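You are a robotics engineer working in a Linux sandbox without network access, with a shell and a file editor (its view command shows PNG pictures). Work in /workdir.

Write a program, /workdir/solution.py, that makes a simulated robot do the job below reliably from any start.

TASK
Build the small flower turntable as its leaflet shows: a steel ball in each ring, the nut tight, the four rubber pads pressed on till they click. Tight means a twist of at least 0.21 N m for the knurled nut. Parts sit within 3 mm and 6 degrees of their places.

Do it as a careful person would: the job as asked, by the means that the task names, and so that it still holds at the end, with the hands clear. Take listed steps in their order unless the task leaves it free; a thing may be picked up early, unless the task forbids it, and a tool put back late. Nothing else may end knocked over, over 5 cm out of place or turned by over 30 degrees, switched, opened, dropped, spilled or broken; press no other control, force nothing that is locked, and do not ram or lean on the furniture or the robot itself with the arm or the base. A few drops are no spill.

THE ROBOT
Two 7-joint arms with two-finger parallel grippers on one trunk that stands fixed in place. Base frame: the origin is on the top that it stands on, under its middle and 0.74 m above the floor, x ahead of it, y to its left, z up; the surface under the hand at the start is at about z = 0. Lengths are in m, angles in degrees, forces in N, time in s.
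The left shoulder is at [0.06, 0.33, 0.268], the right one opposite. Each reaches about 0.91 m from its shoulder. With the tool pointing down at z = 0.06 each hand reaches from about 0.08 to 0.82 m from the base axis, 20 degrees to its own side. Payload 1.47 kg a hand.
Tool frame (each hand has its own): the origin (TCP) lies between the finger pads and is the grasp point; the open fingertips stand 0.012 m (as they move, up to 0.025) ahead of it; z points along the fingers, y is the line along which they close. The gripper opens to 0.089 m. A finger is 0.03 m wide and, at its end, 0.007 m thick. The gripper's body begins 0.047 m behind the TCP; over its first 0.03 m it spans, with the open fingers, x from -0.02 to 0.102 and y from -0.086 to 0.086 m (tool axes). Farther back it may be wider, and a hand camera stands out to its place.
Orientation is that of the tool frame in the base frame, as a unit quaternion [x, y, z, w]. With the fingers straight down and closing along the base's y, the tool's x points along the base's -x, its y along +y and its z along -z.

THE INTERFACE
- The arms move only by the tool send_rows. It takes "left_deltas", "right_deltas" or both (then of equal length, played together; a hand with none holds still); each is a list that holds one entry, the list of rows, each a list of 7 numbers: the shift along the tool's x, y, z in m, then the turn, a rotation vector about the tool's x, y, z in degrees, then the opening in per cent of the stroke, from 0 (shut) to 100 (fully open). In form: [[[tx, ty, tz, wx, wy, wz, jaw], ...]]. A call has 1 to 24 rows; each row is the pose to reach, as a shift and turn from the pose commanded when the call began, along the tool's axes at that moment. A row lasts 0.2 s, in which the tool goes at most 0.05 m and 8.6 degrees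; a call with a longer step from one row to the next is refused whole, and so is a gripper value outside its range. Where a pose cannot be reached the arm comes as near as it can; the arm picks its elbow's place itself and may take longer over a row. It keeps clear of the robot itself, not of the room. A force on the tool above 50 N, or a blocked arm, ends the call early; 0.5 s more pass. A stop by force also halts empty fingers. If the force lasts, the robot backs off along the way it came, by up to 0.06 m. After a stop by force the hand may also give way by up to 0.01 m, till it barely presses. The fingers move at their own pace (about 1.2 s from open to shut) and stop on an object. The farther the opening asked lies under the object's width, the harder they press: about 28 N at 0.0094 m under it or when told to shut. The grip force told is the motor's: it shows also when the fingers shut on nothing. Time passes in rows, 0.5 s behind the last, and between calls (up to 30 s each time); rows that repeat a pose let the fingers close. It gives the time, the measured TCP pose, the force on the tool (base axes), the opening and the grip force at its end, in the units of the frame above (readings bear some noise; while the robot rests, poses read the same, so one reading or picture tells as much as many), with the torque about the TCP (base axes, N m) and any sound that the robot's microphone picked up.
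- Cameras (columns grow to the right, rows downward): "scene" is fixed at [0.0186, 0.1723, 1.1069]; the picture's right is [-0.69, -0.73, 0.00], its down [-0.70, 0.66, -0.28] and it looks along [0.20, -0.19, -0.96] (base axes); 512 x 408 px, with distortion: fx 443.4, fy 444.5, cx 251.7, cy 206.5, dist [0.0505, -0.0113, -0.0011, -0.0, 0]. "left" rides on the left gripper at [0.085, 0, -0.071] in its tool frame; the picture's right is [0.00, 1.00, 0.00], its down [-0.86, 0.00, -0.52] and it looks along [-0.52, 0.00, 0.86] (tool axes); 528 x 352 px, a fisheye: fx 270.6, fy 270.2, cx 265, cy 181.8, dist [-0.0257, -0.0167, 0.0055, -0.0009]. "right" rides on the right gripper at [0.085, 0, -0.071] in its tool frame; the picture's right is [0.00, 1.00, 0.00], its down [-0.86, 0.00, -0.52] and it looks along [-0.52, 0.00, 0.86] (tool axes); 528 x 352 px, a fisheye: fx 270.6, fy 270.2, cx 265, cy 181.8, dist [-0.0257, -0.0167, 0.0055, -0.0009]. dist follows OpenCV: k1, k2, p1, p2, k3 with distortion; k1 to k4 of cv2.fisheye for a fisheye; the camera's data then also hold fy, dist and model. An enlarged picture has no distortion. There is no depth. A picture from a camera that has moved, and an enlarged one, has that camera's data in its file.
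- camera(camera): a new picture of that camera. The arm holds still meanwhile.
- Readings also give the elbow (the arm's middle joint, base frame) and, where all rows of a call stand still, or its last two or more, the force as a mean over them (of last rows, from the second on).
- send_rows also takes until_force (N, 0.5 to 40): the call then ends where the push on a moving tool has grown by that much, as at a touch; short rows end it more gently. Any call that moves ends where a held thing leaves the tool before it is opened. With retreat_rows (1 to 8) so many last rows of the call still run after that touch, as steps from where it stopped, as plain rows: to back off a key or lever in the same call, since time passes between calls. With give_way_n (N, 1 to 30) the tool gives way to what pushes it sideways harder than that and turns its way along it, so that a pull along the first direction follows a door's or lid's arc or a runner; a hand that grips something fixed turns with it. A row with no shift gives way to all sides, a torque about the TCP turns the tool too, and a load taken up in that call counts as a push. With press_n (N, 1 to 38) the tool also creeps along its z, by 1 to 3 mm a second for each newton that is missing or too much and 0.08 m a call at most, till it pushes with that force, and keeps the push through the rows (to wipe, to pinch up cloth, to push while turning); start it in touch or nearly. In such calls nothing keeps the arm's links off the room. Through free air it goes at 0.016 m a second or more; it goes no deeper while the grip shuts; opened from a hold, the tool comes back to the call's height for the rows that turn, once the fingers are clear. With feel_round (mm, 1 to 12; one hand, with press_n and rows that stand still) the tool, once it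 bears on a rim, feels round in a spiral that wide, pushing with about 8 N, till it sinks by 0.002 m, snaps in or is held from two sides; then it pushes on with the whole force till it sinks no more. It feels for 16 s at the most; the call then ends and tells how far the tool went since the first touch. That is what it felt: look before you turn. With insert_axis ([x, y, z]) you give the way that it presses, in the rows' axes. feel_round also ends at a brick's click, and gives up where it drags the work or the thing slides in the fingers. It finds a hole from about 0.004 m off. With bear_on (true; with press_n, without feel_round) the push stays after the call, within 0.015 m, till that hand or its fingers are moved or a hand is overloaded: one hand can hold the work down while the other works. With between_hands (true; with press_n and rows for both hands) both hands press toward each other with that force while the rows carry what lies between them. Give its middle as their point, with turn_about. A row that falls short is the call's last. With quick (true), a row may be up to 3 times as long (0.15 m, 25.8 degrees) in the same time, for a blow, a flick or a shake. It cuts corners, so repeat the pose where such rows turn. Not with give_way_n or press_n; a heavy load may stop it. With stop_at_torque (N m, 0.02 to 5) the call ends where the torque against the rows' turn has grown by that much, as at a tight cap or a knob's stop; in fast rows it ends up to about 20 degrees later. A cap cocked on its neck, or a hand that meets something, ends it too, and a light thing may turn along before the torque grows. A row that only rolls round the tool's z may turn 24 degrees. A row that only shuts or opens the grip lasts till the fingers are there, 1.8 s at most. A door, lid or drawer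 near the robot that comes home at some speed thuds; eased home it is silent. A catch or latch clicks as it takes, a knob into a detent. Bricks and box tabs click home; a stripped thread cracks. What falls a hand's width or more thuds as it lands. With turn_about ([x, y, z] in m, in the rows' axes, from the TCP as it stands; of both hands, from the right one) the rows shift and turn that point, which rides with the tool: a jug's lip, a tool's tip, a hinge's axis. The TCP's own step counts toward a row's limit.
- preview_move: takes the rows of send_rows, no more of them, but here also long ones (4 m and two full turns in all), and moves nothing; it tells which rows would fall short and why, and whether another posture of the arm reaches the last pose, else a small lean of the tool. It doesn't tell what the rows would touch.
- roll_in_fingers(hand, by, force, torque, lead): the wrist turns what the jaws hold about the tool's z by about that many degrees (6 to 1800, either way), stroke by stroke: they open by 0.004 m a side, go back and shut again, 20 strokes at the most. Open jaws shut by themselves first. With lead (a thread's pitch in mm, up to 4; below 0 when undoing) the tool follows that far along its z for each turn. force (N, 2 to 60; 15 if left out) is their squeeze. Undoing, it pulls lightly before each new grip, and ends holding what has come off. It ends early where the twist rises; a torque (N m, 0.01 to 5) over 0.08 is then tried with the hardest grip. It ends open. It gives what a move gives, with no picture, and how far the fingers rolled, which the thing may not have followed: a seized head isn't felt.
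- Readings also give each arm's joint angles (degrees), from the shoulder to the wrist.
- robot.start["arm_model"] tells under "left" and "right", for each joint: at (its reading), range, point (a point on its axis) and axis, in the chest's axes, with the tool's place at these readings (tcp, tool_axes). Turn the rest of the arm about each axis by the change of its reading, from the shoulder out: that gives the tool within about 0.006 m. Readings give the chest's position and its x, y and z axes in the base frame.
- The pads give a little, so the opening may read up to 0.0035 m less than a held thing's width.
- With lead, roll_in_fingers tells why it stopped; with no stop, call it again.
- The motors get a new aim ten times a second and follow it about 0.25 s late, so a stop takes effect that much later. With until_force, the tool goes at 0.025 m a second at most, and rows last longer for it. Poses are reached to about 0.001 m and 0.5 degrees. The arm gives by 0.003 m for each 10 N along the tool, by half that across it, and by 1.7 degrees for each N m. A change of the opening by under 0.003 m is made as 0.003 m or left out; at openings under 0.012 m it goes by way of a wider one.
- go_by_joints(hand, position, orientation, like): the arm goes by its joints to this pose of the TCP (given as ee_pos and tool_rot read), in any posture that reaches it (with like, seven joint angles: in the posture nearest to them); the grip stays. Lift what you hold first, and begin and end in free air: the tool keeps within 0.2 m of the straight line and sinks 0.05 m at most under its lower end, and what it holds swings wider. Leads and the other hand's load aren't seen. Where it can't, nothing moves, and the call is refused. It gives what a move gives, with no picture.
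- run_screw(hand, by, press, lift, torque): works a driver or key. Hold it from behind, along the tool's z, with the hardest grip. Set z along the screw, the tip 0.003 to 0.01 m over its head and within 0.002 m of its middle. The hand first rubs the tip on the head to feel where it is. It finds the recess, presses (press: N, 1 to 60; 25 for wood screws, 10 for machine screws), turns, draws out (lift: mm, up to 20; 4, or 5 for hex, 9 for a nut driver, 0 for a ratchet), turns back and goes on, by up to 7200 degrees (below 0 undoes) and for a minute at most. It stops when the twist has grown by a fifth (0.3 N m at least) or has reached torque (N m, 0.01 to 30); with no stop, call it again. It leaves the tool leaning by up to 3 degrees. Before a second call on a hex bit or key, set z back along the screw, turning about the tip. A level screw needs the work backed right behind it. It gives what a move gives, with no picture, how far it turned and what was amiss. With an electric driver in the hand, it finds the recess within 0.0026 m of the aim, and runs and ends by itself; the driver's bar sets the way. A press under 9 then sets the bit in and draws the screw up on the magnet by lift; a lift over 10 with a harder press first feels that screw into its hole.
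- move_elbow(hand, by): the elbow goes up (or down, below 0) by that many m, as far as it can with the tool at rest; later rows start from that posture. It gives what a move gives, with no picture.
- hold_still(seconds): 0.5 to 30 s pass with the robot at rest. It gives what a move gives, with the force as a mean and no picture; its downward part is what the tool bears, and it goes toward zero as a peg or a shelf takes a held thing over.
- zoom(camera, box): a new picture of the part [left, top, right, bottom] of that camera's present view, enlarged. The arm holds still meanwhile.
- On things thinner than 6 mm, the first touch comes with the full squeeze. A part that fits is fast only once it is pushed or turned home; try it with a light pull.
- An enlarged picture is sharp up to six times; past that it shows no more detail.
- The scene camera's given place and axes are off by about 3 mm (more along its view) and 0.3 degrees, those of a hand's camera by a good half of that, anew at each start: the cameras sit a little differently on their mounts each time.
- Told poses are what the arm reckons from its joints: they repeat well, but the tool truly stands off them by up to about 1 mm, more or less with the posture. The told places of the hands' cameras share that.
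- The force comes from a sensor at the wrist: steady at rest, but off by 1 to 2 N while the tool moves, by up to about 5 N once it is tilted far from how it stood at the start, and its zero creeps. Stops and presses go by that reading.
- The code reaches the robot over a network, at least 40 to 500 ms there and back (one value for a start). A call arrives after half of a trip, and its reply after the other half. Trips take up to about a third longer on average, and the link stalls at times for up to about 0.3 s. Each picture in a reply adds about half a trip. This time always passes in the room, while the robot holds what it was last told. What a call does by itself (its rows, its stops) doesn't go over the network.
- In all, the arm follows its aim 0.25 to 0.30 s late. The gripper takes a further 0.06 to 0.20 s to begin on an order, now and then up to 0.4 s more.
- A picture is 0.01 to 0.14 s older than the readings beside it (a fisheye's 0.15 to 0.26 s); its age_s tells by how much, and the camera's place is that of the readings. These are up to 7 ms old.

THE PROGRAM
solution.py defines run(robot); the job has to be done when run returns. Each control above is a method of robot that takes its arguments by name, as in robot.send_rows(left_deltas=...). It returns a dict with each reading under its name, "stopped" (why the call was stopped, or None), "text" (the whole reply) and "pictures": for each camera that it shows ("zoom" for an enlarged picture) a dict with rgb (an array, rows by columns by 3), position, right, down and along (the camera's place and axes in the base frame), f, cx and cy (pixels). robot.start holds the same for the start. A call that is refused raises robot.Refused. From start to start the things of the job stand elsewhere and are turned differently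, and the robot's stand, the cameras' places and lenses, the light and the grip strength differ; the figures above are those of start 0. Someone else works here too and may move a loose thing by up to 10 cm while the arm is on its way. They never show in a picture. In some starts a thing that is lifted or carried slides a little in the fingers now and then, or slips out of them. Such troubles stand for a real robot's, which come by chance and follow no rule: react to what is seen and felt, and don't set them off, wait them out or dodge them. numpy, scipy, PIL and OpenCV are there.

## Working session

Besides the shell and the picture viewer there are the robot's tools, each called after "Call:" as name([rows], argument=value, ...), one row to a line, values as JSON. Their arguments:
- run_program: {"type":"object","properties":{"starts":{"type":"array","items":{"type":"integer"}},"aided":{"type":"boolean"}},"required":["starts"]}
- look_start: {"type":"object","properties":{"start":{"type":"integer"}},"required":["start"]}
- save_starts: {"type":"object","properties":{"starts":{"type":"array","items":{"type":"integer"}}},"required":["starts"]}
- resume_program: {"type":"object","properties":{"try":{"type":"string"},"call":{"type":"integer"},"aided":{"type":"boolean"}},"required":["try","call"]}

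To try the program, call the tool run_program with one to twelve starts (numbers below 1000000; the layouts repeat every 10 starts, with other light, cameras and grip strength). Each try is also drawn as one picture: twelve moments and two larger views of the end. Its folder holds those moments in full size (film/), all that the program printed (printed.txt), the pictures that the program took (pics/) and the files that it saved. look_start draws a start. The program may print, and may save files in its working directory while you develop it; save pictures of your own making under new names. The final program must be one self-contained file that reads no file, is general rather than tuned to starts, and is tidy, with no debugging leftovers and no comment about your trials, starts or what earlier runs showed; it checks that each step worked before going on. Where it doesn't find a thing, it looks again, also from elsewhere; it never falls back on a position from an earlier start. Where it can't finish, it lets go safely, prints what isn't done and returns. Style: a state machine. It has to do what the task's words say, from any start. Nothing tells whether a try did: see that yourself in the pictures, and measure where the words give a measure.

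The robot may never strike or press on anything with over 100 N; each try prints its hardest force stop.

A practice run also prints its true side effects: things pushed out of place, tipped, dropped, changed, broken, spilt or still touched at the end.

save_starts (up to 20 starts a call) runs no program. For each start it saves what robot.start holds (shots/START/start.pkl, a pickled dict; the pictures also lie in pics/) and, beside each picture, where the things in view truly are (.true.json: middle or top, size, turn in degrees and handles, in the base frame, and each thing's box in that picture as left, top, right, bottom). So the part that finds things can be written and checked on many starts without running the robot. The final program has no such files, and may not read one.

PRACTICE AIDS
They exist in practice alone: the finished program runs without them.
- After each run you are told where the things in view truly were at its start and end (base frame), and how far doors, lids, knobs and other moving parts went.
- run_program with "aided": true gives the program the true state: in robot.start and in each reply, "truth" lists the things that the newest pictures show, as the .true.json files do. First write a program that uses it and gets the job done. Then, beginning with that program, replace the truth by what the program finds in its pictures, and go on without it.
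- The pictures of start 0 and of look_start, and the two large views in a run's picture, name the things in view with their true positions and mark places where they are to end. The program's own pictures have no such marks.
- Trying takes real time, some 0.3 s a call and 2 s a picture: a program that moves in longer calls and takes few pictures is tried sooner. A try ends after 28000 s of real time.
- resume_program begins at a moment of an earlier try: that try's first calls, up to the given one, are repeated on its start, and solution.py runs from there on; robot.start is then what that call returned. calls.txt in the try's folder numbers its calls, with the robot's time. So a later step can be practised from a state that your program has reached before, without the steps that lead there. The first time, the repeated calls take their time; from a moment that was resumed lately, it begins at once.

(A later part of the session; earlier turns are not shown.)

```bash
cd /workdir && L=runs/018_start6/log.txt; grep -v -E "^  +[0-9.]+ [lr] |glint" $L | cut -c1-150 | sed -n '22,75p'
```

```text
    fit#9 base score 0.72 at [287.24 -39.59  -0.04] moved [ 0.43  0.32 -0.04] yaw -5.8 tilt 0.0
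!! CALIBRATE: the base has been moved.
== recover bush t=108.1
== calibrate bush t=108.1
    fit#10 base score 0.90 at [286.99 -39.89  -1.7 ] moved [-0.25 -0.3  -1.65] yaw -0.6 tilt 0.2
    fit#11 base score 0.62 at [287.16 -43.29  -0.87] moved [ 2.17  0.6  -1.47] yaw -3.3 tilt 0.4
    fit#12 base score 0.47 at [287.27 -39.91  -0.72] moved [-1.72 -0.02 -1.32] yaw -3.7 tilt 0.5
    fit#13 base score 0.71 at [286.92 -39.87  -0.04] moved [-0.07  0.01 -0.04] yaw -5.7 tilt 0.0
!! CALIBRATE: the base has been moved.
== recover bush t=134.6
== calibrate bush t=134.6
    fit#14 base score 0.90 at [286.87 -40.38  -1.74] moved [-0.05 -0.51 -1.7 ] yaw -0.8 tilt 0.2
    fit#15 base score 0.62 at [287.21 -43.28  -1.1 ] moved [ 2.34 -0.9  -1.6 ] yaw 2.8 tilt 0.4
    fit#16 base score 0.58 at [287.14 -39.97  -0.81] moved [-1.73 -1.59 -1.31] yaw 3.6 tilt 0.4
    fit#17 base score 0.54 at [290.27 -41.43  -0.78] moved [-0.6   0.95 -1.28] yaw 3.4 tilt 0.3
    fit#18 base score 0.66 at [290.76 -40.96  -0.05] moved [ 0.89 -0.58 -0.05] yaw -6.0 tilt 0.0
!! CALIBRATE: the base has been moved.
== recover bush t=165.4
== survey bush t=165.4
     cage [ 285. -252.    0.] 2
     disc [276. 192.   0.] -70
     ball block [ 318. -432.    0.] -55
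     nut [ 456. -282.    0.] 0
     bush [ 426.  -154.5    0. ] 0
     pad [435.  181.5   0. ] 0
     pad [465.  319.5   0. ] 0
     pad [519.  175.5   0. ] 0
     pad [454.5  96.    0. ] 0
     washer [ 412.5 -213.     0. ] 0
== calibrate bush t=191.2
    fit#19 base score 0.90 at [286.68 -42.49  -1.86] moved [-0.32 -0.49 -1.86] yaw 0.1 tilt 0.2
    fit#20 base score 0.70 at [287.06 -43.4   -1.12] moved [ 2.38 -0.91 -1.48] yaw 3.4 tilt 0.4
    fit#21 base score 0.57 at [287.39 -40.18  -0.71] moved [-1.29 -1.69 -1.07] yaw 3.7 tilt 0.4
    fit#22 base score 0.69 at [290.24 -41.4   -1.22] moved [-0.44  1.09 -1.58] yaw 3.5 tilt 0.2
    fit#23 base score 0.81 at [288.24 -41.78   0.36] moved [1.56 0.71 0.  ] yaw 0.0 tilt 0.2 mount [ 1.94  1.2  -1.82] [-0.1  -0.08  0.07]
== calibrate bush t=235.0
== inspect bush t=235.0
    fit#24 base score 0.83 at [288.06 -41.78   0.35] moved [-0.62  0.71 -0.01] yaw -2.5 tilt 0.0
    fit#25 bush score 0.21 at [287.81 -41.49  20.34] moved [-0.26  0.29 -0.02] yaw -0.0 tilt 0.0
== approach bush t=236.9
    fit#26 bush score 0.95 at [ 430.05 -155.94    0.53] moved [-0.15 -0.04  0.53] yaw -0.0 tilt 0.0
== pick bush t=240.0
== mount bush t=250.2
    fit#27 bush score 0.92 at [287.74 -42.11  99.46] moved [-0.71  0.06  0.07] yaw -225.1 tilt 0.2
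    fit#28 pin score 0.94 at [288.3  -41.8   69.36] moved [ 0.23 -0.02  0.  ] yaw 0.0 tilt 0.0
== inspect bush t=266.9
    fit#29 base score 0.88 at [288.38 -41.95   0.61] moved [ 0.32 -0.17  0.25] yaw 0.1 tilt 0.0
    fit#30 bush score 0.75 at [288.12 -41.89  19.18] moved [-0.26  0.06 -1.19] yaw -0.0 tilt 0.0
== approach cage t=268.7
    fit#31 cage score 0.90 at [ 287.83 -254.92    0.26] moved [-1.17  1.08  0.26] yaw 3.5 tilt 0.0
== pick cage t=271.9
== mount cage t=280.0
    fit#32 cage score 0.83 at [287.94 -41.76  51.71] moved [-0.73  0.42 -0.26] yaw 29.7 tilt 0.3
    fit#33 pin score 0.91 at [288.44 -41.86  69.36] moved [0.06 0.09 0.  ] yaw 0.0 tilt 0.0
```

```bash
cd /workdir && L=runs/018_start6/log.txt; awk '/^==/{if(s)print h, s; s=""; h=$2" "$4} /glint/{s=s" "$2} /^!!/{s=s" "$0}' $L | head -50; grep -n -E "^!!" $L | cut -c1-140 | head -24
```

```text
calibrate t=76.3  !! CALIBRATE: the base has been moved.
calibrate t=108.1  !! CALIBRATE: the base has been moved.
calibrate t=134.6  !! CALIBRATE: the base has been moved.
approach t=313.9  0.99
approach t=318.6  0.90
inspect t=340.5  0.84 0.31 0.64 0.45 0.26 0.44 0.89 0.79
approach t=342.4  0.97
inspect t=367.1  0.73 0.10 0.52 0.36 0.64 0.64 0.83 0.76
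approach t=369.4  0.98
inspect t=395.6  0.77 0.23 0.70 0.27 0.68 0.94 0.92 0.95
approach t=397.5  0.91
inspect t=423.4  0.72 0.70 0.65 0.32 0.69 0.84 0.87 0.84
approach t=425.3  0.99
inspect t=452.9  0.85 0.72 0.70 0.78 0.83 0.29 0.55 0.40 !! INSPECT: a ball isn't in its place.
inspect t=456.4  0.70 0.60 0.57 0.60 0.61 0.29 0.54 0.38 !! INSPECT: a ball isn't in its place.
inspect t=457.7  0.72 0.63 0.61 0.69 0.67 0.30 0.53 0.38
approach t=459.0  0.85
inspect t=485.7  0.77 0.70 0.68 0.83 0.75 0.49 0.85 0.20
approach t=487.8  1.03
inspect t=513.9  0.68 0.64 0.60 0.59 0.62 0.75 0.70 0.71 !! INSPECT: a ball isn't in its place.
inspect t=539.8  0.83 0.77 0.86 0.90 0.95 0.94 0.87 0.74
inspect t=804.3  !! INSPECT: a nut isn't in its place.
search t=808.2  !! SEARCH: the nut is nowhere to be seen.
mount t=953.9  !! pad snap [ 1.42 -0.38 -1.88]
mount t=987.0  !! pad  [ 1.51 -3.84  0.34] !! MOUNT: the left arm didn't get through: out of reach.
inspect t=1006.4  !! INSPECT: the turntable isn't as it was left.
mount t=1045.9  !! pad  [ 2.5  -2.81  0.25] !! MOUNT: the left arm didn't get through: out of reach.
mount t=1076.9  !! pad  [ 1.16 -1.35  0.01] !! MOUNT: the left arm didn't get through: out of reach.
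inspect t=1094.6  !! INSPECT: the disc is nowhere to be seen.
inspect t=1216.4  !! INSPECT: the disc is nowhere to be seen.
inspect t=1376.0  !! INSPECT: the disc is nowhere to be seen.
inspect t=1522.2  !! INSPECT: the disc is nowhere to be seen.
inspect t=1651.8  !! INSPECT: the disc is nowhere to be seen.
inspect t=1809.8  !! INSPECT: the disc is nowhere to be seen.
inspect t=1956.6  !! INSPECT: the disc is nowhere to be seen.
inspect t=2086.6  !! INSPECT: the disc is nowhere to be seen.
63:!! CALIBRATE: the base has been moved.
82:!! CALIBRATE: the base has been moved.
104:!! CALIBRATE: the base has been moved.
366:!! INSPECT: a ball isn't in its place.
381:!! INSPECT: a ball isn't in its place.
459:!! INSPECT: a ball isn't in its place.
584:!! INSPECT: a nut isn't in its place.
645:!! SEARCH: the nut is nowhere to be seen.
673:!! pad snap [ 1.42 -0.38 -1.88]
706:!! pad  [ 1.51 -3.84  0.34]
709:!! MOUNT: the left arm didn't get through: out of reach.
731:!! INSPECT: the turntable isn't as it was left.
760:!! pad  [ 2.5  -2.81  0.25]
763:!! MOUNT: the left arm didn't get through: out of reach.
797:!! pad  [ 1.16 -1.35  0.01]
800:!! MOUNT: the left arm didn't get through: out of reach.
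871:!! INSPECT: the disc is nowhere to be seen.
943:!! INSPECT: the disc is nowhere to be seen.
1031:!! INSPECT: the disc is nowhere to be seen.
1103:!! INSPECT: the disc is nowhere to be seen.
1174:!! INSPECT: the disc is nowhere to be seen.
1261:!! INSPECT: the disc is nowhere to be seen.
1332:!! INSPECT: the disc is nowhere to be seen.
1404:!! INSPECT: the disc is nowhere to be seen.
```

```bash
cd /workdir && R=runs/018_start6; L=$R/log.txt; sed -n '572,584p;660,712p' $L | cut -c1-175; grep -E "fit#(6[0-9]|7[0-9]|8[0-9]|9[0-9]|10[0-9]) .*(disc|nut|washer|pad|pin)" $L | cut -c1-110 | head -50
```

```text
   649.0 r send_ n=2  p=[287.7 -42.4  97.2] gap=29.7 F=[0.1, -0.1, 0.0] q3,4,7=[2.7, 148.1, -131.7]  
   650.7 r send_ n=6 {'until_force': 4.0} p=[287.9 -42.3  90.5] gap=29.1 F=[0.3, -0.1, 0.9] q3,4,7=[2.8, 148.4, -131.7] stopped in row 5 (right hand): the force on the tool ch
== tighten nut t=650.7
   715.9 r roll_ n=0 {'by': 1080, 'torque': 0.3} p=[289.5 -42.1  87.4] gap=44.1 F=[0.1, 0.1, 0.3] q3,4,7=[25.5, 148.6, 45.7]  
   779.4 r roll_ n=0 {'by': 1080, 'torque': 0.3} p=[288.8 -41.9  84.5] gap=42.0 F=[0.4, -0.4, 0.2] q3,4,7=[35.2, 149.3, 155.1]  
   802.8 r roll_ n=0 {'by': 1080, 'torque': 0.3} p=[288.7 -41.9  84.2] gap=42.0 F=[0.0, -0.3, 0.6] q3,4,7=[28.2, 149.1, 57.1] the twist at the wrist rose to the torque asked f
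   804.3 r send_ n=4  p=[288.3 -42.5 124.6] gap=42.0 F=[0.3, -0.4, 0.5] q3,4,7=[27.1, 146.9, 54.4]  
== inspect nut t=804.3
   805.7 r go_by n=0  p=[288.7 -42.3 124.2] gap=42.0 F=[0.3, -0.2, 0.7] q3,4,7=[1.3, 146.9, 60.1]  
   807.0 r send_ n=3  p=[288.1 -42.7 160.3] gap=42.0 F=[0.1, -0.5, 0.4] q3,4,7=[2.6, 143.8, 66.0]  
    fit#80 disc score 0.84 at [289.21 -42.2   36.74] moved [0.5  0.04 0.38] yaw -111.9 tilt 0.0
    fit#81 nut score 0.81 at [289.19 -42.31  60.37] moved [-0.02 -0.1   3.  ] yaw 0.0 tilt 0.0
!! INSPECT: a nut isn't in its place.
   946.2 l send_ n=1  p=[519.6 179.   52.3] gap=36.0 F=[0.0, -0.2, -0.2] q3,4,7=[7.0, 125.1, 140.9]  
   950.2 l send_ n=17 {'until_force': 3.0} p=[520.2 178.9  24.6] gap=36.0 F=[-0.4, -0.1, 1.0] q3,4,7=[6.2, 125.3, 141.4] stopped in row 17 (left hand): the force on the tool c
   951.0 l send_ n=1  p=[519.1 177.7  33.1] gap=36.0 F=[0.1, -0.3, -0.1] q3,4,7=[6.4, 126.0, 141.4]  
   952.9 l send_ n=1  p=[519.1 177.8  33. ] gap=21.9 F=[-0.2, -0.1, 0.0] q3,4,7=[6.3, 126.0, 141.4]  
   953.9 l send_ n=2  p=[518.7 178.2  49.1] gap=21.9 F=[-0.1, -0.3, -0.1] q3,4,7=[6.5, 125.9, 141.0]  
== mount pad t=953.9
   958.3 l send_ n=18  p=[263.9  20.  122.2] gap=21.9 F=[0.0, -0.2, -0.2] q3,4,7=[25.3, 146.6, 134.3]  
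   959.1 l send_ n=1  p=[263.6  18.5 122. ] gap=21.9 F=[0.0, -0.1, -0.1] q3,4,7=[25.4, 146.4, 134.6]  
    fit#88 pad score 0.60 at [262.85  18.11  89.72] moved [-0.9  -0.36 -0.06] yaw -37.1 tilt 0.4
    fit#89 pin score 0.76 at [263.7   18.34  59.6 ] moved [-0.44 -0.38  0.  ] yaw 0.0 tilt 0.0
   960.4 l send_ n=2  p=[264.4  18.4  95.1] gap=21.9 F=[0.0, -0.4, -0.1] q3,4,7=[26.2, 147.9, 136.2]  
   962.9 l send_ n=8 {'until_force': 4.0} p=[264.7  18.4  81.9] gap=24.0 F=[-0.1, -0.3, 0.7] q3,4,7=[26.5, 148.4, 137.2] stopped in row 8 (left hand): the force on the tool ch
   964.5 l send_ n=5 {'until_force': 24.0} p=[265.8  18.3  79. ] gap=23.7 F=[-2.0, 5.4, 14.8] q3,4,7=[26.5, 148.6, 137.7]  snap
!! pad snap [ 1.42 -0.38 -1.88]
   966.6 l send_ n=1  p=[265.8  18.4  79.2] gap=32.1 F=[0.1, -0.2, 0.1] q3,4,7=[26.5, 148.5, 137.4]  
   968.0 l send_ n=4  p=[264.4  18.4 112.6] gap=32.1 F=[0.2, -0.3, -0.1] q3,4,7=[26.0, 146.9, 135.1]  
== inspect pad t=968.0
   969.4 l go_by n=0  p=[263.6  19.1 112.4] gap=32.1 F=[0.0, -0.2, 0.0] q3,4,7=[7.3, 147.1, 138.4]  
   971.3 l send_ n=6  p=[290.7 -42.2 161.1] gap=32.1 F=[0.0, -0.5, 0.4] q3,4,7=[8.4, 130.2, 133.0]  
    fit#90 disc score 0.71 at [288.64 -41.98  35.7 ] moved [-1.18  0.1  -0.9 ] yaw -114.6 tilt 0.0
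    fit#91 pad score 0.33 at [ 310.89 -103.85   49.53] moved [-0.77 -0.02  0.93] yaw 0.0 tilt 0.0
    fit#92 pad score 0.12 at [350.18 -19.    50.08] moved [-0.31 -0.05  1.48] yaw -0.0 tilt 0.0
    fit#93 pad score 1.00 at [265.39  19.64  46.28] moved [-0.23 -0.23 -2.32] yaw -0.0 tilt 0.0
    fit#94 pad score 0.21 at [226.58 -64.9   46.74] moved [-0.21  0.11 -1.86] yaw -0.0 tilt 0.0
== approach pad t=971.3
   976.0 l send_ n=16  p=[465.4 320.   93.6] gap=36.0 F=[-0.2, -0.5, 0.2] q3,4,7=[-23.9, 140.9, 130.9]  
    fit#95 pad score 1.00 at [465.42 322.19   0.92] moved [-0.28  0.59  0.92] yaw -0.0 tilt 0.0
    fit#96 pad score 0.54 at [464.37 323.39  25.72] moved [-1.04  1.2  -0.19] yaw 8.7 tilt 180.0
== pick pad t=976.0
   977.7 l send_ n=3  p=[465.1 321.6  52.4] gap=36.0 F=[0.1, -0.5, 0.2] q3,4,7=[-23.0, 142.1, 127.4]  
   978.5 l send_ n=1  p=[465.  321.8  52.3] gap=36.0 F=[0.1, -0.4, -0.1] q3,4,7=[-23.0, 142.2, 127.3]  
   979.4 l send_ n=1  p=[465.9 322.2  52.3] gap=36.0 F=[0.0, -0.3, 0.3] q3,4,7=[-22.9, 142.0, 126.7]  
   983.3 l send_ n=17 {'until_force': 3.0} p=[465.8 322.7  24.2] gap=36.0 F=[0.0, -0.4, 0.8] q3,4,7=[-21.2, 142.2, 123.5] stopped in row 17 (left hand): the force on the tool 
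   984.2 l send_ n=1  p=[464.6 321.8  32.4] gap=36.0 F=[-0.1, -0.3, 0.3] q3,4,7=[-21.8, 142.5, 124.6]  
   986.0 l send_ n=1  p=[465.3 321.8  32.2] gap=21.9 F=[-0.1, -0.3, 0.6] q3,4,7=[-21.8, 142.3, 125.0]  
   987.0 l send_ n=2  p=[465.4 321.2  48.9] gap=21.9 F=[0.1, -0.2, 0.1] q3,4,7=[-22.8, 142.2, 127.0]  
== mount pad t=987.0
   992.5 l send_ n=24  p=[230.4 -57.4 119.1] gap=21.9 F=[0.1, -0.5, -0.2] q3,4,7=[11.2, 135.5, 131.1]  
   993.4 l send_ n=1  p=[227.7 -64.3 121.1] gap=21.9 F=[-0.1, -0.5, 0.0] q3,4,7=[11.5, 134.8, 130.3]  
   994.2 l send_ n=1  p=[227.2 -65.7 122.2] gap=21.9 F=[0.0, -0.3, 0.0] q3,4,7=[11.6, 134.5, 130.4]  
   995.1 l send_ n=1  p=[226.7 -64.7 120.9] gap=21.9 F=[-0.3, -0.3, 0.1] q3,4,7=[11.6, 134.9, 130.4]  
    fit#97 pad score 0.53 at [226.67 -64.73  89.04] moved [-0.04 -0.19 -0.05] yaw -67.0 tilt 0.3
    fit#98 pin score 0.81 at [227.3  -65.82  59.6 ] moved [ 0.51 -0.82  0.  ] yaw 0.0 tilt 0.0
   996.4 l send_ n=2  p=[227.5 -66.3  94.3] gap=23.7 F=[-0.2, -0.5, 0.2] q3,4,7=[11.7, 135.8, 131.3]  
   998.4 l send_ n=7 {'until_force': 4.0} p=[227.8 -66.1  81.4] gap=24.0 F=[0.0, -0.2, 1.7] q3,4,7=[11.6, 136.4, 131.7]  
  1000.1 l send_ n=5 {'until_force': 24.0} p=[228.8 -69.7  80.8] gap=24.0 F=[-0.5, -0.7, 14.2] q3,4,7=[11.6, 136.2, 131.8]  
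!! pad  [ 1.51 -3.84  0.34]
  1002.5 l send_ n=1  p=[229.  -69.3  81.5] gap=32.1 F=[0.1, -0.5, 0.3] q3,4,7=[11.6, 136.2, 131.8]  
  1003.9 l send_ n=4  p=[227.  -66.2 112.1] gap=32.1 F=[0.0, -0.8, 0.1] q3,4,7=[12.1, 135.2, 130.7]  
!! MOUNT: the left arm didn't get through: out of reach.
== recover pad t=1003.9
  1005.2 l send_ n=1  p=[227.1 -66.2 112. ] gap=39.9 F=[0.1, -0.7, 0.0] q3,4,7=[12.1, 135.1, 130.7]  
  1006.4 l send_ n=3  p=[226.9 -66.1 140.9] gap=39.9 F=[-0.1, -0.4, 0.3] q3,4,7=[12.2, 133.4, 130.0]  
    fit#65 disc score 0.94 at [274.46 192.14  -0.14] moved [ 0.46  0.14 -0.14] yaw -72.8 tilt 0.0
    fit#66 disc score 1.00 at [288.83 -41.69  52.66] moved [ 0.2  -0.21  0.21] yaw -112.6 tilt 0.3
    fit#67 pin score 0.91 at [289.38 -41.35  69.6 ] moved [0.73 0.55 0.  ] yaw 0.0 tilt 0.0
    fit#68 disc score 0.88 at [289.52 -42.16  36.45] moved [ 0.87 -0.27 -0.15] yaw -112.1 tilt 0.0
    fit#69 disc score 0.88 at [289.52 -42.16  36.41] moved [ 0.    0.   -0.19] yaw -112.1 tilt 0.0
    fit#70 disc score 0.89 at [288.8  -42.08  36.35] moved [-0.71  0.08 -0.02] yaw -111.9 tilt 0.0
    fit#71 washer score 0.24 at [289.17 -42.79  49.42] moved [ 0.36 -0.7   0.05] yaw -0.0 tilt 0.0
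    fit#72 washer score 0.93 at [ 416.35 -214.95    0.05] moved [0.25 0.25 0.05] yaw -0.0 tilt 0.0
    fit#73 washer score 0.98 at [288.63 -41.69  99.55] moved [-0.65  0.46  0.11] yaw 37.9 tilt 0.1
    fit#74 pin score 0.97 at [288.41 -41.58  69.36] moved [-0.39  0.51  0.  ] yaw 0.0 tilt 0.0
    fit#75 disc score 0.83 at [288.71 -42.24  36.44] moved [-0.09 -0.16  0.08] yaw -111.9 tilt 0.0
    fit#76 washer score 0.62 at [288.76 -42.39  48.23] moved [ 0.05 -0.15 -1.13] yaw 0.0 tilt 0.0
    fit#77 nut score 0.94 at [ 460.52 -283.44    0.84] moved [0.12 0.06 0.84] yaw -0.0 tilt 0.0
    fit#78 nut score 0.75 at [289.01 -42.1   99.6 ] moved [0.09 0.59 0.26] yaw 22.8 tilt 0.1
    fit#79 pin score 0.94 at [287.94 -41.39  69.36] moved [-0.78  0.85  0.  ] yaw 0.0 tilt 0.0
    fit#80 disc score 0.84 at [289.21 -42.2   36.74] moved [0.5  0.04 0.38] yaw -111.9 tilt 0.0
    fit#81 nut score 0.81 at [289.19 -42.31  60.37] moved [-0.02 -0.1   3.  ] yaw 0.0 tilt 0.0
    fit#82 disc score 0.84 at [289.39 -42.07  36.51] moved [0.18 0.13 0.15] yaw -111.9 tilt 0.0
    fit#83 nut score 0.84 at [289.47 -42.21  60.24] moved [ 0.08 -0.15  2.88] yaw 0.0 tilt 0.0
    fit#84 disc score 0.82 at [289.82 -42.08  36.78] moved [ 0.43 -0.01  0.17] yaw -112.1 tilt 0.0
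    fit#85 nut score 0.83 at [289.52 -41.77  59.67] moved [-0.3   0.31  2.07] yaw -0.0 tilt 0.0
    fit#86 pad score 1.00 at [519.99 178.38   0.8 ] moved [-0.41  0.78  0.8 ] yaw -0.0 tilt 0.0
    fit#87 pad score 0.53 at [519.16 179.74  25.59] moved [-0.83  1.36 -0.21] yaw -8.9 tilt 180.0
    fit#88 pad score 0.60 at [262.85  18.11  89.72] moved [-0.9  -0.36 -0.06] yaw -37.1 tilt 0.4
    fit#89 pin score 0.76 at [263.7   18.34  59.6 ] moved [-0.44 -0.38  0.  ] yaw 0.0 tilt 0.0
    fit#90 disc score 0.71 at [288.64 -41.98  35.7 ] moved [-1.18  0.1  -0.9 ] yaw -114.6 tilt 0.0
    fit#91 pad score 0.33 at [ 310.89 -103.85   49.53] moved [-0.77 -0.02  0.93] yaw 0.0 tilt 0.0
    fit#92 pad score 0.12 at [350.18 -19.    50.08] moved [-0.31 -0.05  1.48] yaw -0.0 tilt 0.0
    fit#93 pad score 1.00 at [265.39  19.64  46.28] moved [-0.23 -0.23 -2.32] yaw -0.0 tilt 0.0
    fit#94 pad score 0.21 at [226.58 -64.9   46.74] moved [-0.21  0.11 -1.86] yaw -0.0 tilt 0.0
    fit#95 pad score 1.00 at [465.42 322.19   0.92] moved [-0.28  0.59  0.92] yaw -0.0 tilt 0.0
    fit#96 pad score 0.54 at [464.37 323.39  25.72] moved [-1.04  1.2  -0.19] yaw 8.7 tilt 180.0
    fit#97 pad score 0.53 at [226.67 -64.73  89.04] moved [-0.04 -0.19 -0.05] yaw -67.0 tilt 0.3
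    fit#98 pin score 0.81 at [227.3  -65.82  59.6 ] moved [ 0.51 -0.82  0.  ] yaw 0.0 tilt 0.0
    fit#99 disc score 0.44 at [289.18 -42.48  36.49] moved [ 0.53 -0.5  -0.11] yaw -104.9 tilt 0.0
    fit#100 disc score 0.61 at [289.68 -42.3   36.8 ] moved [-0.96 -0.32  0.2 ] yaw 68.7 tilt 0.0
    fit#101 disc score 0.62 at [289.68 -42.32  36.8 ] moved [-0.01 -0.01  0.  ] yaw 68.7 tilt 0.1
    fit#102 disc score 0.58 at [289.78 -42.84  37.19] moved [-0.22  0.16  0.59] yaw 68.7 tilt 0.0
    fit#103 disc score 0.58 at [289.79 -42.83  37.23] moved [0.01 0.02 0.04] yaw 68.7 tilt 0.1
    fit#104 disc score 0.69 at [288.8  -42.13  36.74] moved [-0.2   0.87  0.14] yaw 68.8 tilt 0.0
    fit#105 disc score 0.69 at [288.79 -42.12  36.79] moved [-0.01  0.01  0.04] yaw 68.8 tilt 0.2
    fit#106 disc score 0.63 at [289.36 -42.31  36.54] moved [-1.44 -0.18 -0.06] yaw -111.3 tilt 0.0
    fit#107 pad score 0.14 at [ 316.52 -102.76   48.3 ] moved [ 0.65 -0.01 -0.3 ] yaw -0.0 tilt 0.0
    fit#108 pad score 0.19 at [350.51 -16.    47.47] moved [ 0.72 -0.2  -1.13] yaw 0.0 tilt 0.0
    fit#109 pad score 1.00 at [262.5   17.92  47.28] moved [-0.34 -0.2  -1.32] yaw -0.0 tilt 0.0
```

```bash
cd /workdir; ls; wc -l src/*.py
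```

```text
__pycache__
dev
pics
runs
shots
solution.py
src
start0
  104 src/10_geometry.py
  148 src/20_shapes.py
  201 src/30_vision.py
  103 src/40_terrain.py
  216 src/50_arm.py
  589 src/60_job.py
 1361 total
```

```bash
cd /workdir; cat src/10_geometry.py src/20_shapes.py
```

```text
"""Builds the small flower turntable as its leaflet shows.

Order of work: bush, cage, eight balls, disc, washer, nut, four pads. Parts are found with the
hand cameras by fitting their outlines to enlarged pictures; heights are felt with the fingertips.
Lengths are in m, angles in degrees, forces in N.
"""
import itertools
from dataclasses import dataclass, field
from enum import Enum, auto
from functools import cached_property, lru_cache

import cv2
import numpy as np
from scipy.ndimage import gaussian_filter1d
from scipy.optimize import least_squares
from scipy.spatial.transform import Rotation

ORIGIN = np.zeros(3)
UP = np.array([0.0, 0.0, 1.0])
FINGERS_DOWN = np.diag([-1.0, 1.0, -1.0])


class Trouble(Exception):
    """One attempt at a step has gone wrong; the step may be tried again."""


# ---------------------------------------------------------------- geometry

def vec(*values):
    return np.array(values, float)


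def norm(v):
    return np.linalg.norm(v, axis=-1)


def unit(v):
    return v / np.maximum(norm(v), 1e-12)[..., None]


def turn(x=0.0, y=0.0, z=0.0):
    """The matrix of a rotation vector in degrees."""
    return cv2.Rodrigues(np.radians(vec(x, y, z)))[0]


def turn_vector(R):
    return Rotation.from_matrix(R).as_rotvec(degrees=True)


def bearing(v):
    return np.degrees(np.arctan2(v[1], v[0]))


def polar(radius, angle, z=0.0):
    return vec(radius * np.cos(np.radians(angle)), radius * np.sin(np.radians(angle)), z)


def wrap(angle, period=360.0):
    return (angle + period / 2) % period - period / 2


def swing(a, b):
    """The shortest rotation that takes the unit vector a to b."""
    axis = np.cross(a, b)
    if norm(axis) < 1e-9:
        return np.eye(3) if a @ b > 0 else turn(x=180)
    return turn(*unit(axis) * np.degrees(np.arctan2(norm(axis), a @ b)))


def tool_axes(yaw, lean=0.0):
    """Fingers down, camera towards the robot at yaw 0; a positive lean lowers the camera."""
    return turn(z=yaw) @ turn(y=-lean) @ FINGERS_DOWN


@dataclass
class Pose:
    p: np.ndarray
    R: np.ndarray = field(default_factory=lambda: np.eye(3))

    def __matmul__(self, other):
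        if isinstance(other, Pose):
            return Pose(self @ other.p, self.R @ other.R)
        return np.asarray(other) @ self.R.T + self.p

    def inv(self):
        return Pose(-self.p @ self.R, self.R.T)

    def shifted(self, shift):
        return Pose(self.p + shift, self.R)

    def at_height(self, z):
        return Pose(vec(*self.p[:2], z), self.R)

    @property
    def yaw(self):
        """The turn about the upright that is left when the tilt is taken out."""
        axis = self.R[:, 2]
        return bearing((swing(axis, UP if axis[2] > 0 else -UP) @ self.R)[:, 1]) - 90

    @property
    def tilt(self):
        return np.degrees(np.arccos(np.clip(self.R[2, 2], -1, 1)))


# ---------------------------------------------------------------- the parts' shapes

def ring_points(radius, z=0.0, count=None):
    count = count or int(np.clip(radius * 5000, 28, 120))
    angles = np.linspace(0, 2 * np.pi, count, endpoint=False)
    return np.c_[radius * np.cos(angles), radius * np.sin(angles), np.full(count, z)]


def circle(radius, z, at=(0, 0, 0), facing=UP):
    """A line on a flat face: its points, its directions there and the way the face looks."""
    points = ring_points(radius, z)
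    return points + at, unit(np.cross(UP, points)), facing


def line(a, b, facing=UP):
    a, b = vec(*a), vec(*b)
    count = int(np.clip(norm(b - a) / 0.002, 4, 30))
    points = np.linspace(a, b, 2 * count + 1)[1::2]
    return points, np.tile(unit(b - a), (count, 1)), facing


def rectangle(x0, x1, y0, y1, z, corner=0.0):
    return ([line((x0 + corner, y, z), (x1 - corner, y, z)) for y in (y0, y1)]
            + [line((x, y0 + corner, z), (x, y1 - corner, z)) for x in (x0, x1)])


def corners(low, high):
    return vec(*itertools.product(*zip(low, high)))


def turned_edges(profile, eye):
    """Outline and creases of a convex turned solid; profile lists (radius, z) from the foot up."""
    closed = vec((0, profile[0][1]), *profile, (0, profile[-1][1]))
    normals = unit(np.diff(closed, axis=0)[:, ::-1] * (1, -1))
    for i, (radius, z) in enumerate(profile):
        points = ring_points(radius, z)
        outwards = unit(points * (1, 1, 0))
        below, above = (((n[0] * outwards + n[1] * UP) * (eye - points)).sum(1) > 0 for n in normals[i:i + 2])
        shown = (below | above) if normals[i] @ normals[i + 1] < 0.8 else (below != above)
        yield points[shown], np.cross(UP, outwards)[shown]
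    for (r0, z0), (r1, z1), n in zip(profile, profile[1:], normals[1:]):
        cosine = (n[0] * r0 - n[1] * (eye[2] - z0)) / max(n[0] * norm(eye[:2]), 1e-9)
        if abs(cosine) < 1 and z1 - z0 > 0.003:
            for side in (-1, 1):
                angle = bearing(eye) + side * np.degrees(np.arccos(cosine))
                yield line(polar(r0, angle, z0), polar(r1, angle, z1))[:2]


def drum(radius, foot, top, chamfer=0.0):
    if not chamfer:
        return [(radius, foot), (radius, top)]
    return [(radius, foot), (radius, top - chamfer), (radius - chamfer, top)]


@dataclass(eq=False)
class Shape:
    """A thing as it stands: the origin is in the middle of its foot and z points up."""
    name: str
    colour: str
    radius: float
    height: float
    solids: list = field(default_factory=list)      # (profile, place of its axis)
    lines: list = field(default_factory=list)
    face: np.ndarray = None                         # points at which the colour shows
    period: float = 0.0                             # the turn after which it looks the same; 0 if round
    slabs: list = field(default_factory=list)       # corner points of further convex pieces

    def edges(self, eye):
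        """Points on the edges that show from eye, and the edges' directions there."""
        found = [(points + at, along) for profile, at in self.solids
                 for points, along in turned_edges(profile, eye - at)]
        found += [(points, along) for points, along, facing in self.lines if (eye - points[0]) @ facing > 0]
        return tuple(np.concatenate(column) for column in zip(*found))

    @cached_property
    def pieces(self):
        """The corner points of each convex piece."""
        return self.slabs + [np.concatenate([ring_points(r, z, 32) for r, z in profile]) + at
                             for profile, at in self.solids]

    def points(self, pose):
        return pose @ np.concatenate(self.pieces)

    def middle(self, pose):
        return pose @ (UP * self.height / 2)

    def resting(self, place, R):
        """The pose with the axes R in which the middle is over place and the lowest point level with it."""
        turned = Pose(ORIGIN, R)
        return turned.shifted(place - vec(*self.middle(turned)[:2], self.points(turned)[:, 2].min()))


class MirrorBall(Shape):
    """Besides its faint outline, a polished ball shows where the mirrored table ends."""

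    def edges(self, eye):
        middle = UP * self.radius
        view = unit(eye - middle)
        outline = ring_points(1.0, count=40) @ swing(UP, view).T
        horizon = unit(view + unit(ring_points(1.0, -0.05, count=40)))
        loops = [middle + self.radius * loop for loop in (outline, horizon)]
        return np.concatenate(loops), unit(np.concatenate([np.roll(p, -1, 0) - np.roll(p, 1, 0) for p in loops]))


def sleeve(name, colour, radius, height, bore, chamfer=0.0):
    profile = drum(radius, chamfer, height, chamfer)
    if chamfer:
        profile.insert(0, (radius - chamfer, 0))
    bores = [circle(r, z, facing=facing) for r in {bore, bore + chamfer} for z, facing in ((height, UP), (0, -UP))]
    return Shape(name, colour, radius, height, [(profile, ORIGIN)], bores, ring_points((radius + bore) / 2, height, 12))


BASE_TOP, DISC_TOP, PEG_TOP, SPINDLE_TOP = 0.020, 0.048, 0.059, 0.069
RINGS = [polar(0.060, 45 * i) for i in range(8)]
PEGS = [polar(0.066, 45 + 90 * i) for i in range(4)]
POCKETS = [vec(x, y, 0.011) for x in (-0.021, 0.021) for y in (-0.063, -0.021, 0.021, 0.063)]

BASE = Shape("base", "plain", 0.095, BASE_TOP,
             solids=[(drum(0.095, 0, BASE_TOP), ORIGIN), (drum(0.004, BASE_TOP, SPINDLE_TOP, 0.001), ORIGIN)],
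             lines=[circle(0.048, BASE_TOP), circle(0.072, BASE_TOP)],
             face=ring_points(0.060, BASE_TOP, 16))
CAGE = Shape("cage", "plain", 0.072, 0.009, period=45,
             solids=[(drum(0.017, 0, 0.009), ORIGIN)] + [(drum(0.012, 0, 0.009), at) for at in RINGS],
             slabs=[corners((0, -0.003, 0), (0.05, 0.003, 0.006)) @ turn(z=45 * i).T for i in range(8)],
             lines=[circle(0.0095, 0.009)] + [circle(0.00875, 0.009, at) for at in RINGS]
             + [line(*vec((0.018, y, 0.006), (0.047, y, 0.006)) @ turn(z=45 * i).T)
                for i in range(8) for y in (-0.003, 0.003)],
             face=np.concatenate([ring_points(r, 0.009, 8) for r in (0.013, 0.025, 0.040)]))
DISC = Shape("disc", "wood", 0.095, 0.012, period=180,
             solids=[(drum(0.095, 0, 0.012), ORIGIN)] + [(drum(0.004, 0.012, 0.023, 0.0012), at) for at in PEGS],
             lines=[circle(0.0095, 0.012)] + rectangle(-0.018, 0.018, 0.018, 0.043, 0.012, 0.005)
             + rectangle(-0.018, 0.018, -0.043, -0.018, 0.012, 0.005),
             face=ring_points(0.082, 0.012, 16))
TRAY = Shape("ball block", "wood", 0.090, 0.014, period=180,
             slabs=[corners((-0.0393, -0.0808, 0), (0.0393, 0.0808, 0.014))],
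             lines=rectangle(-0.0393, 0.0393, -0.0808, 0.0808, 0.014),
             face=vec(*itertools.product((-0.034, 0, 0.034), (-0.075, -0.042, 0, 0.042, 0.075), (0.014,))))
BALL = MirrorBall("ball", "plain", 0.008, 0.016, face=ring_points(0.003, 0.014, 6),
                  solids=[([(0.001, 0), (0.008, 0.005), (0.008, 0.011), (0.001, 0.016)], ORIGIN)])
PAD = Shape("pad", "black", 0.012, 0.025,
            solids=[([(0.012, 0)] + [tuple(vec(0.008, 0.021) + polar(0.004, 22.5 * i)[:2]) for i in range(5)], ORIGIN)],
            lines=[circle(0.004, 0, facing=-UP)],
            face=ring_points(0.006, 0.025, 8))
BUSH = sleeve("bush", "brass", 0.009, 0.029, 0.00435, 0.0005)
WASHER = sleeve("washer", "plain", 0.014, 0.008, 0.0044, 0.0005)
NUT = sleeve("nut", "brass", 0.0146, 0.012, 0.0042)
```

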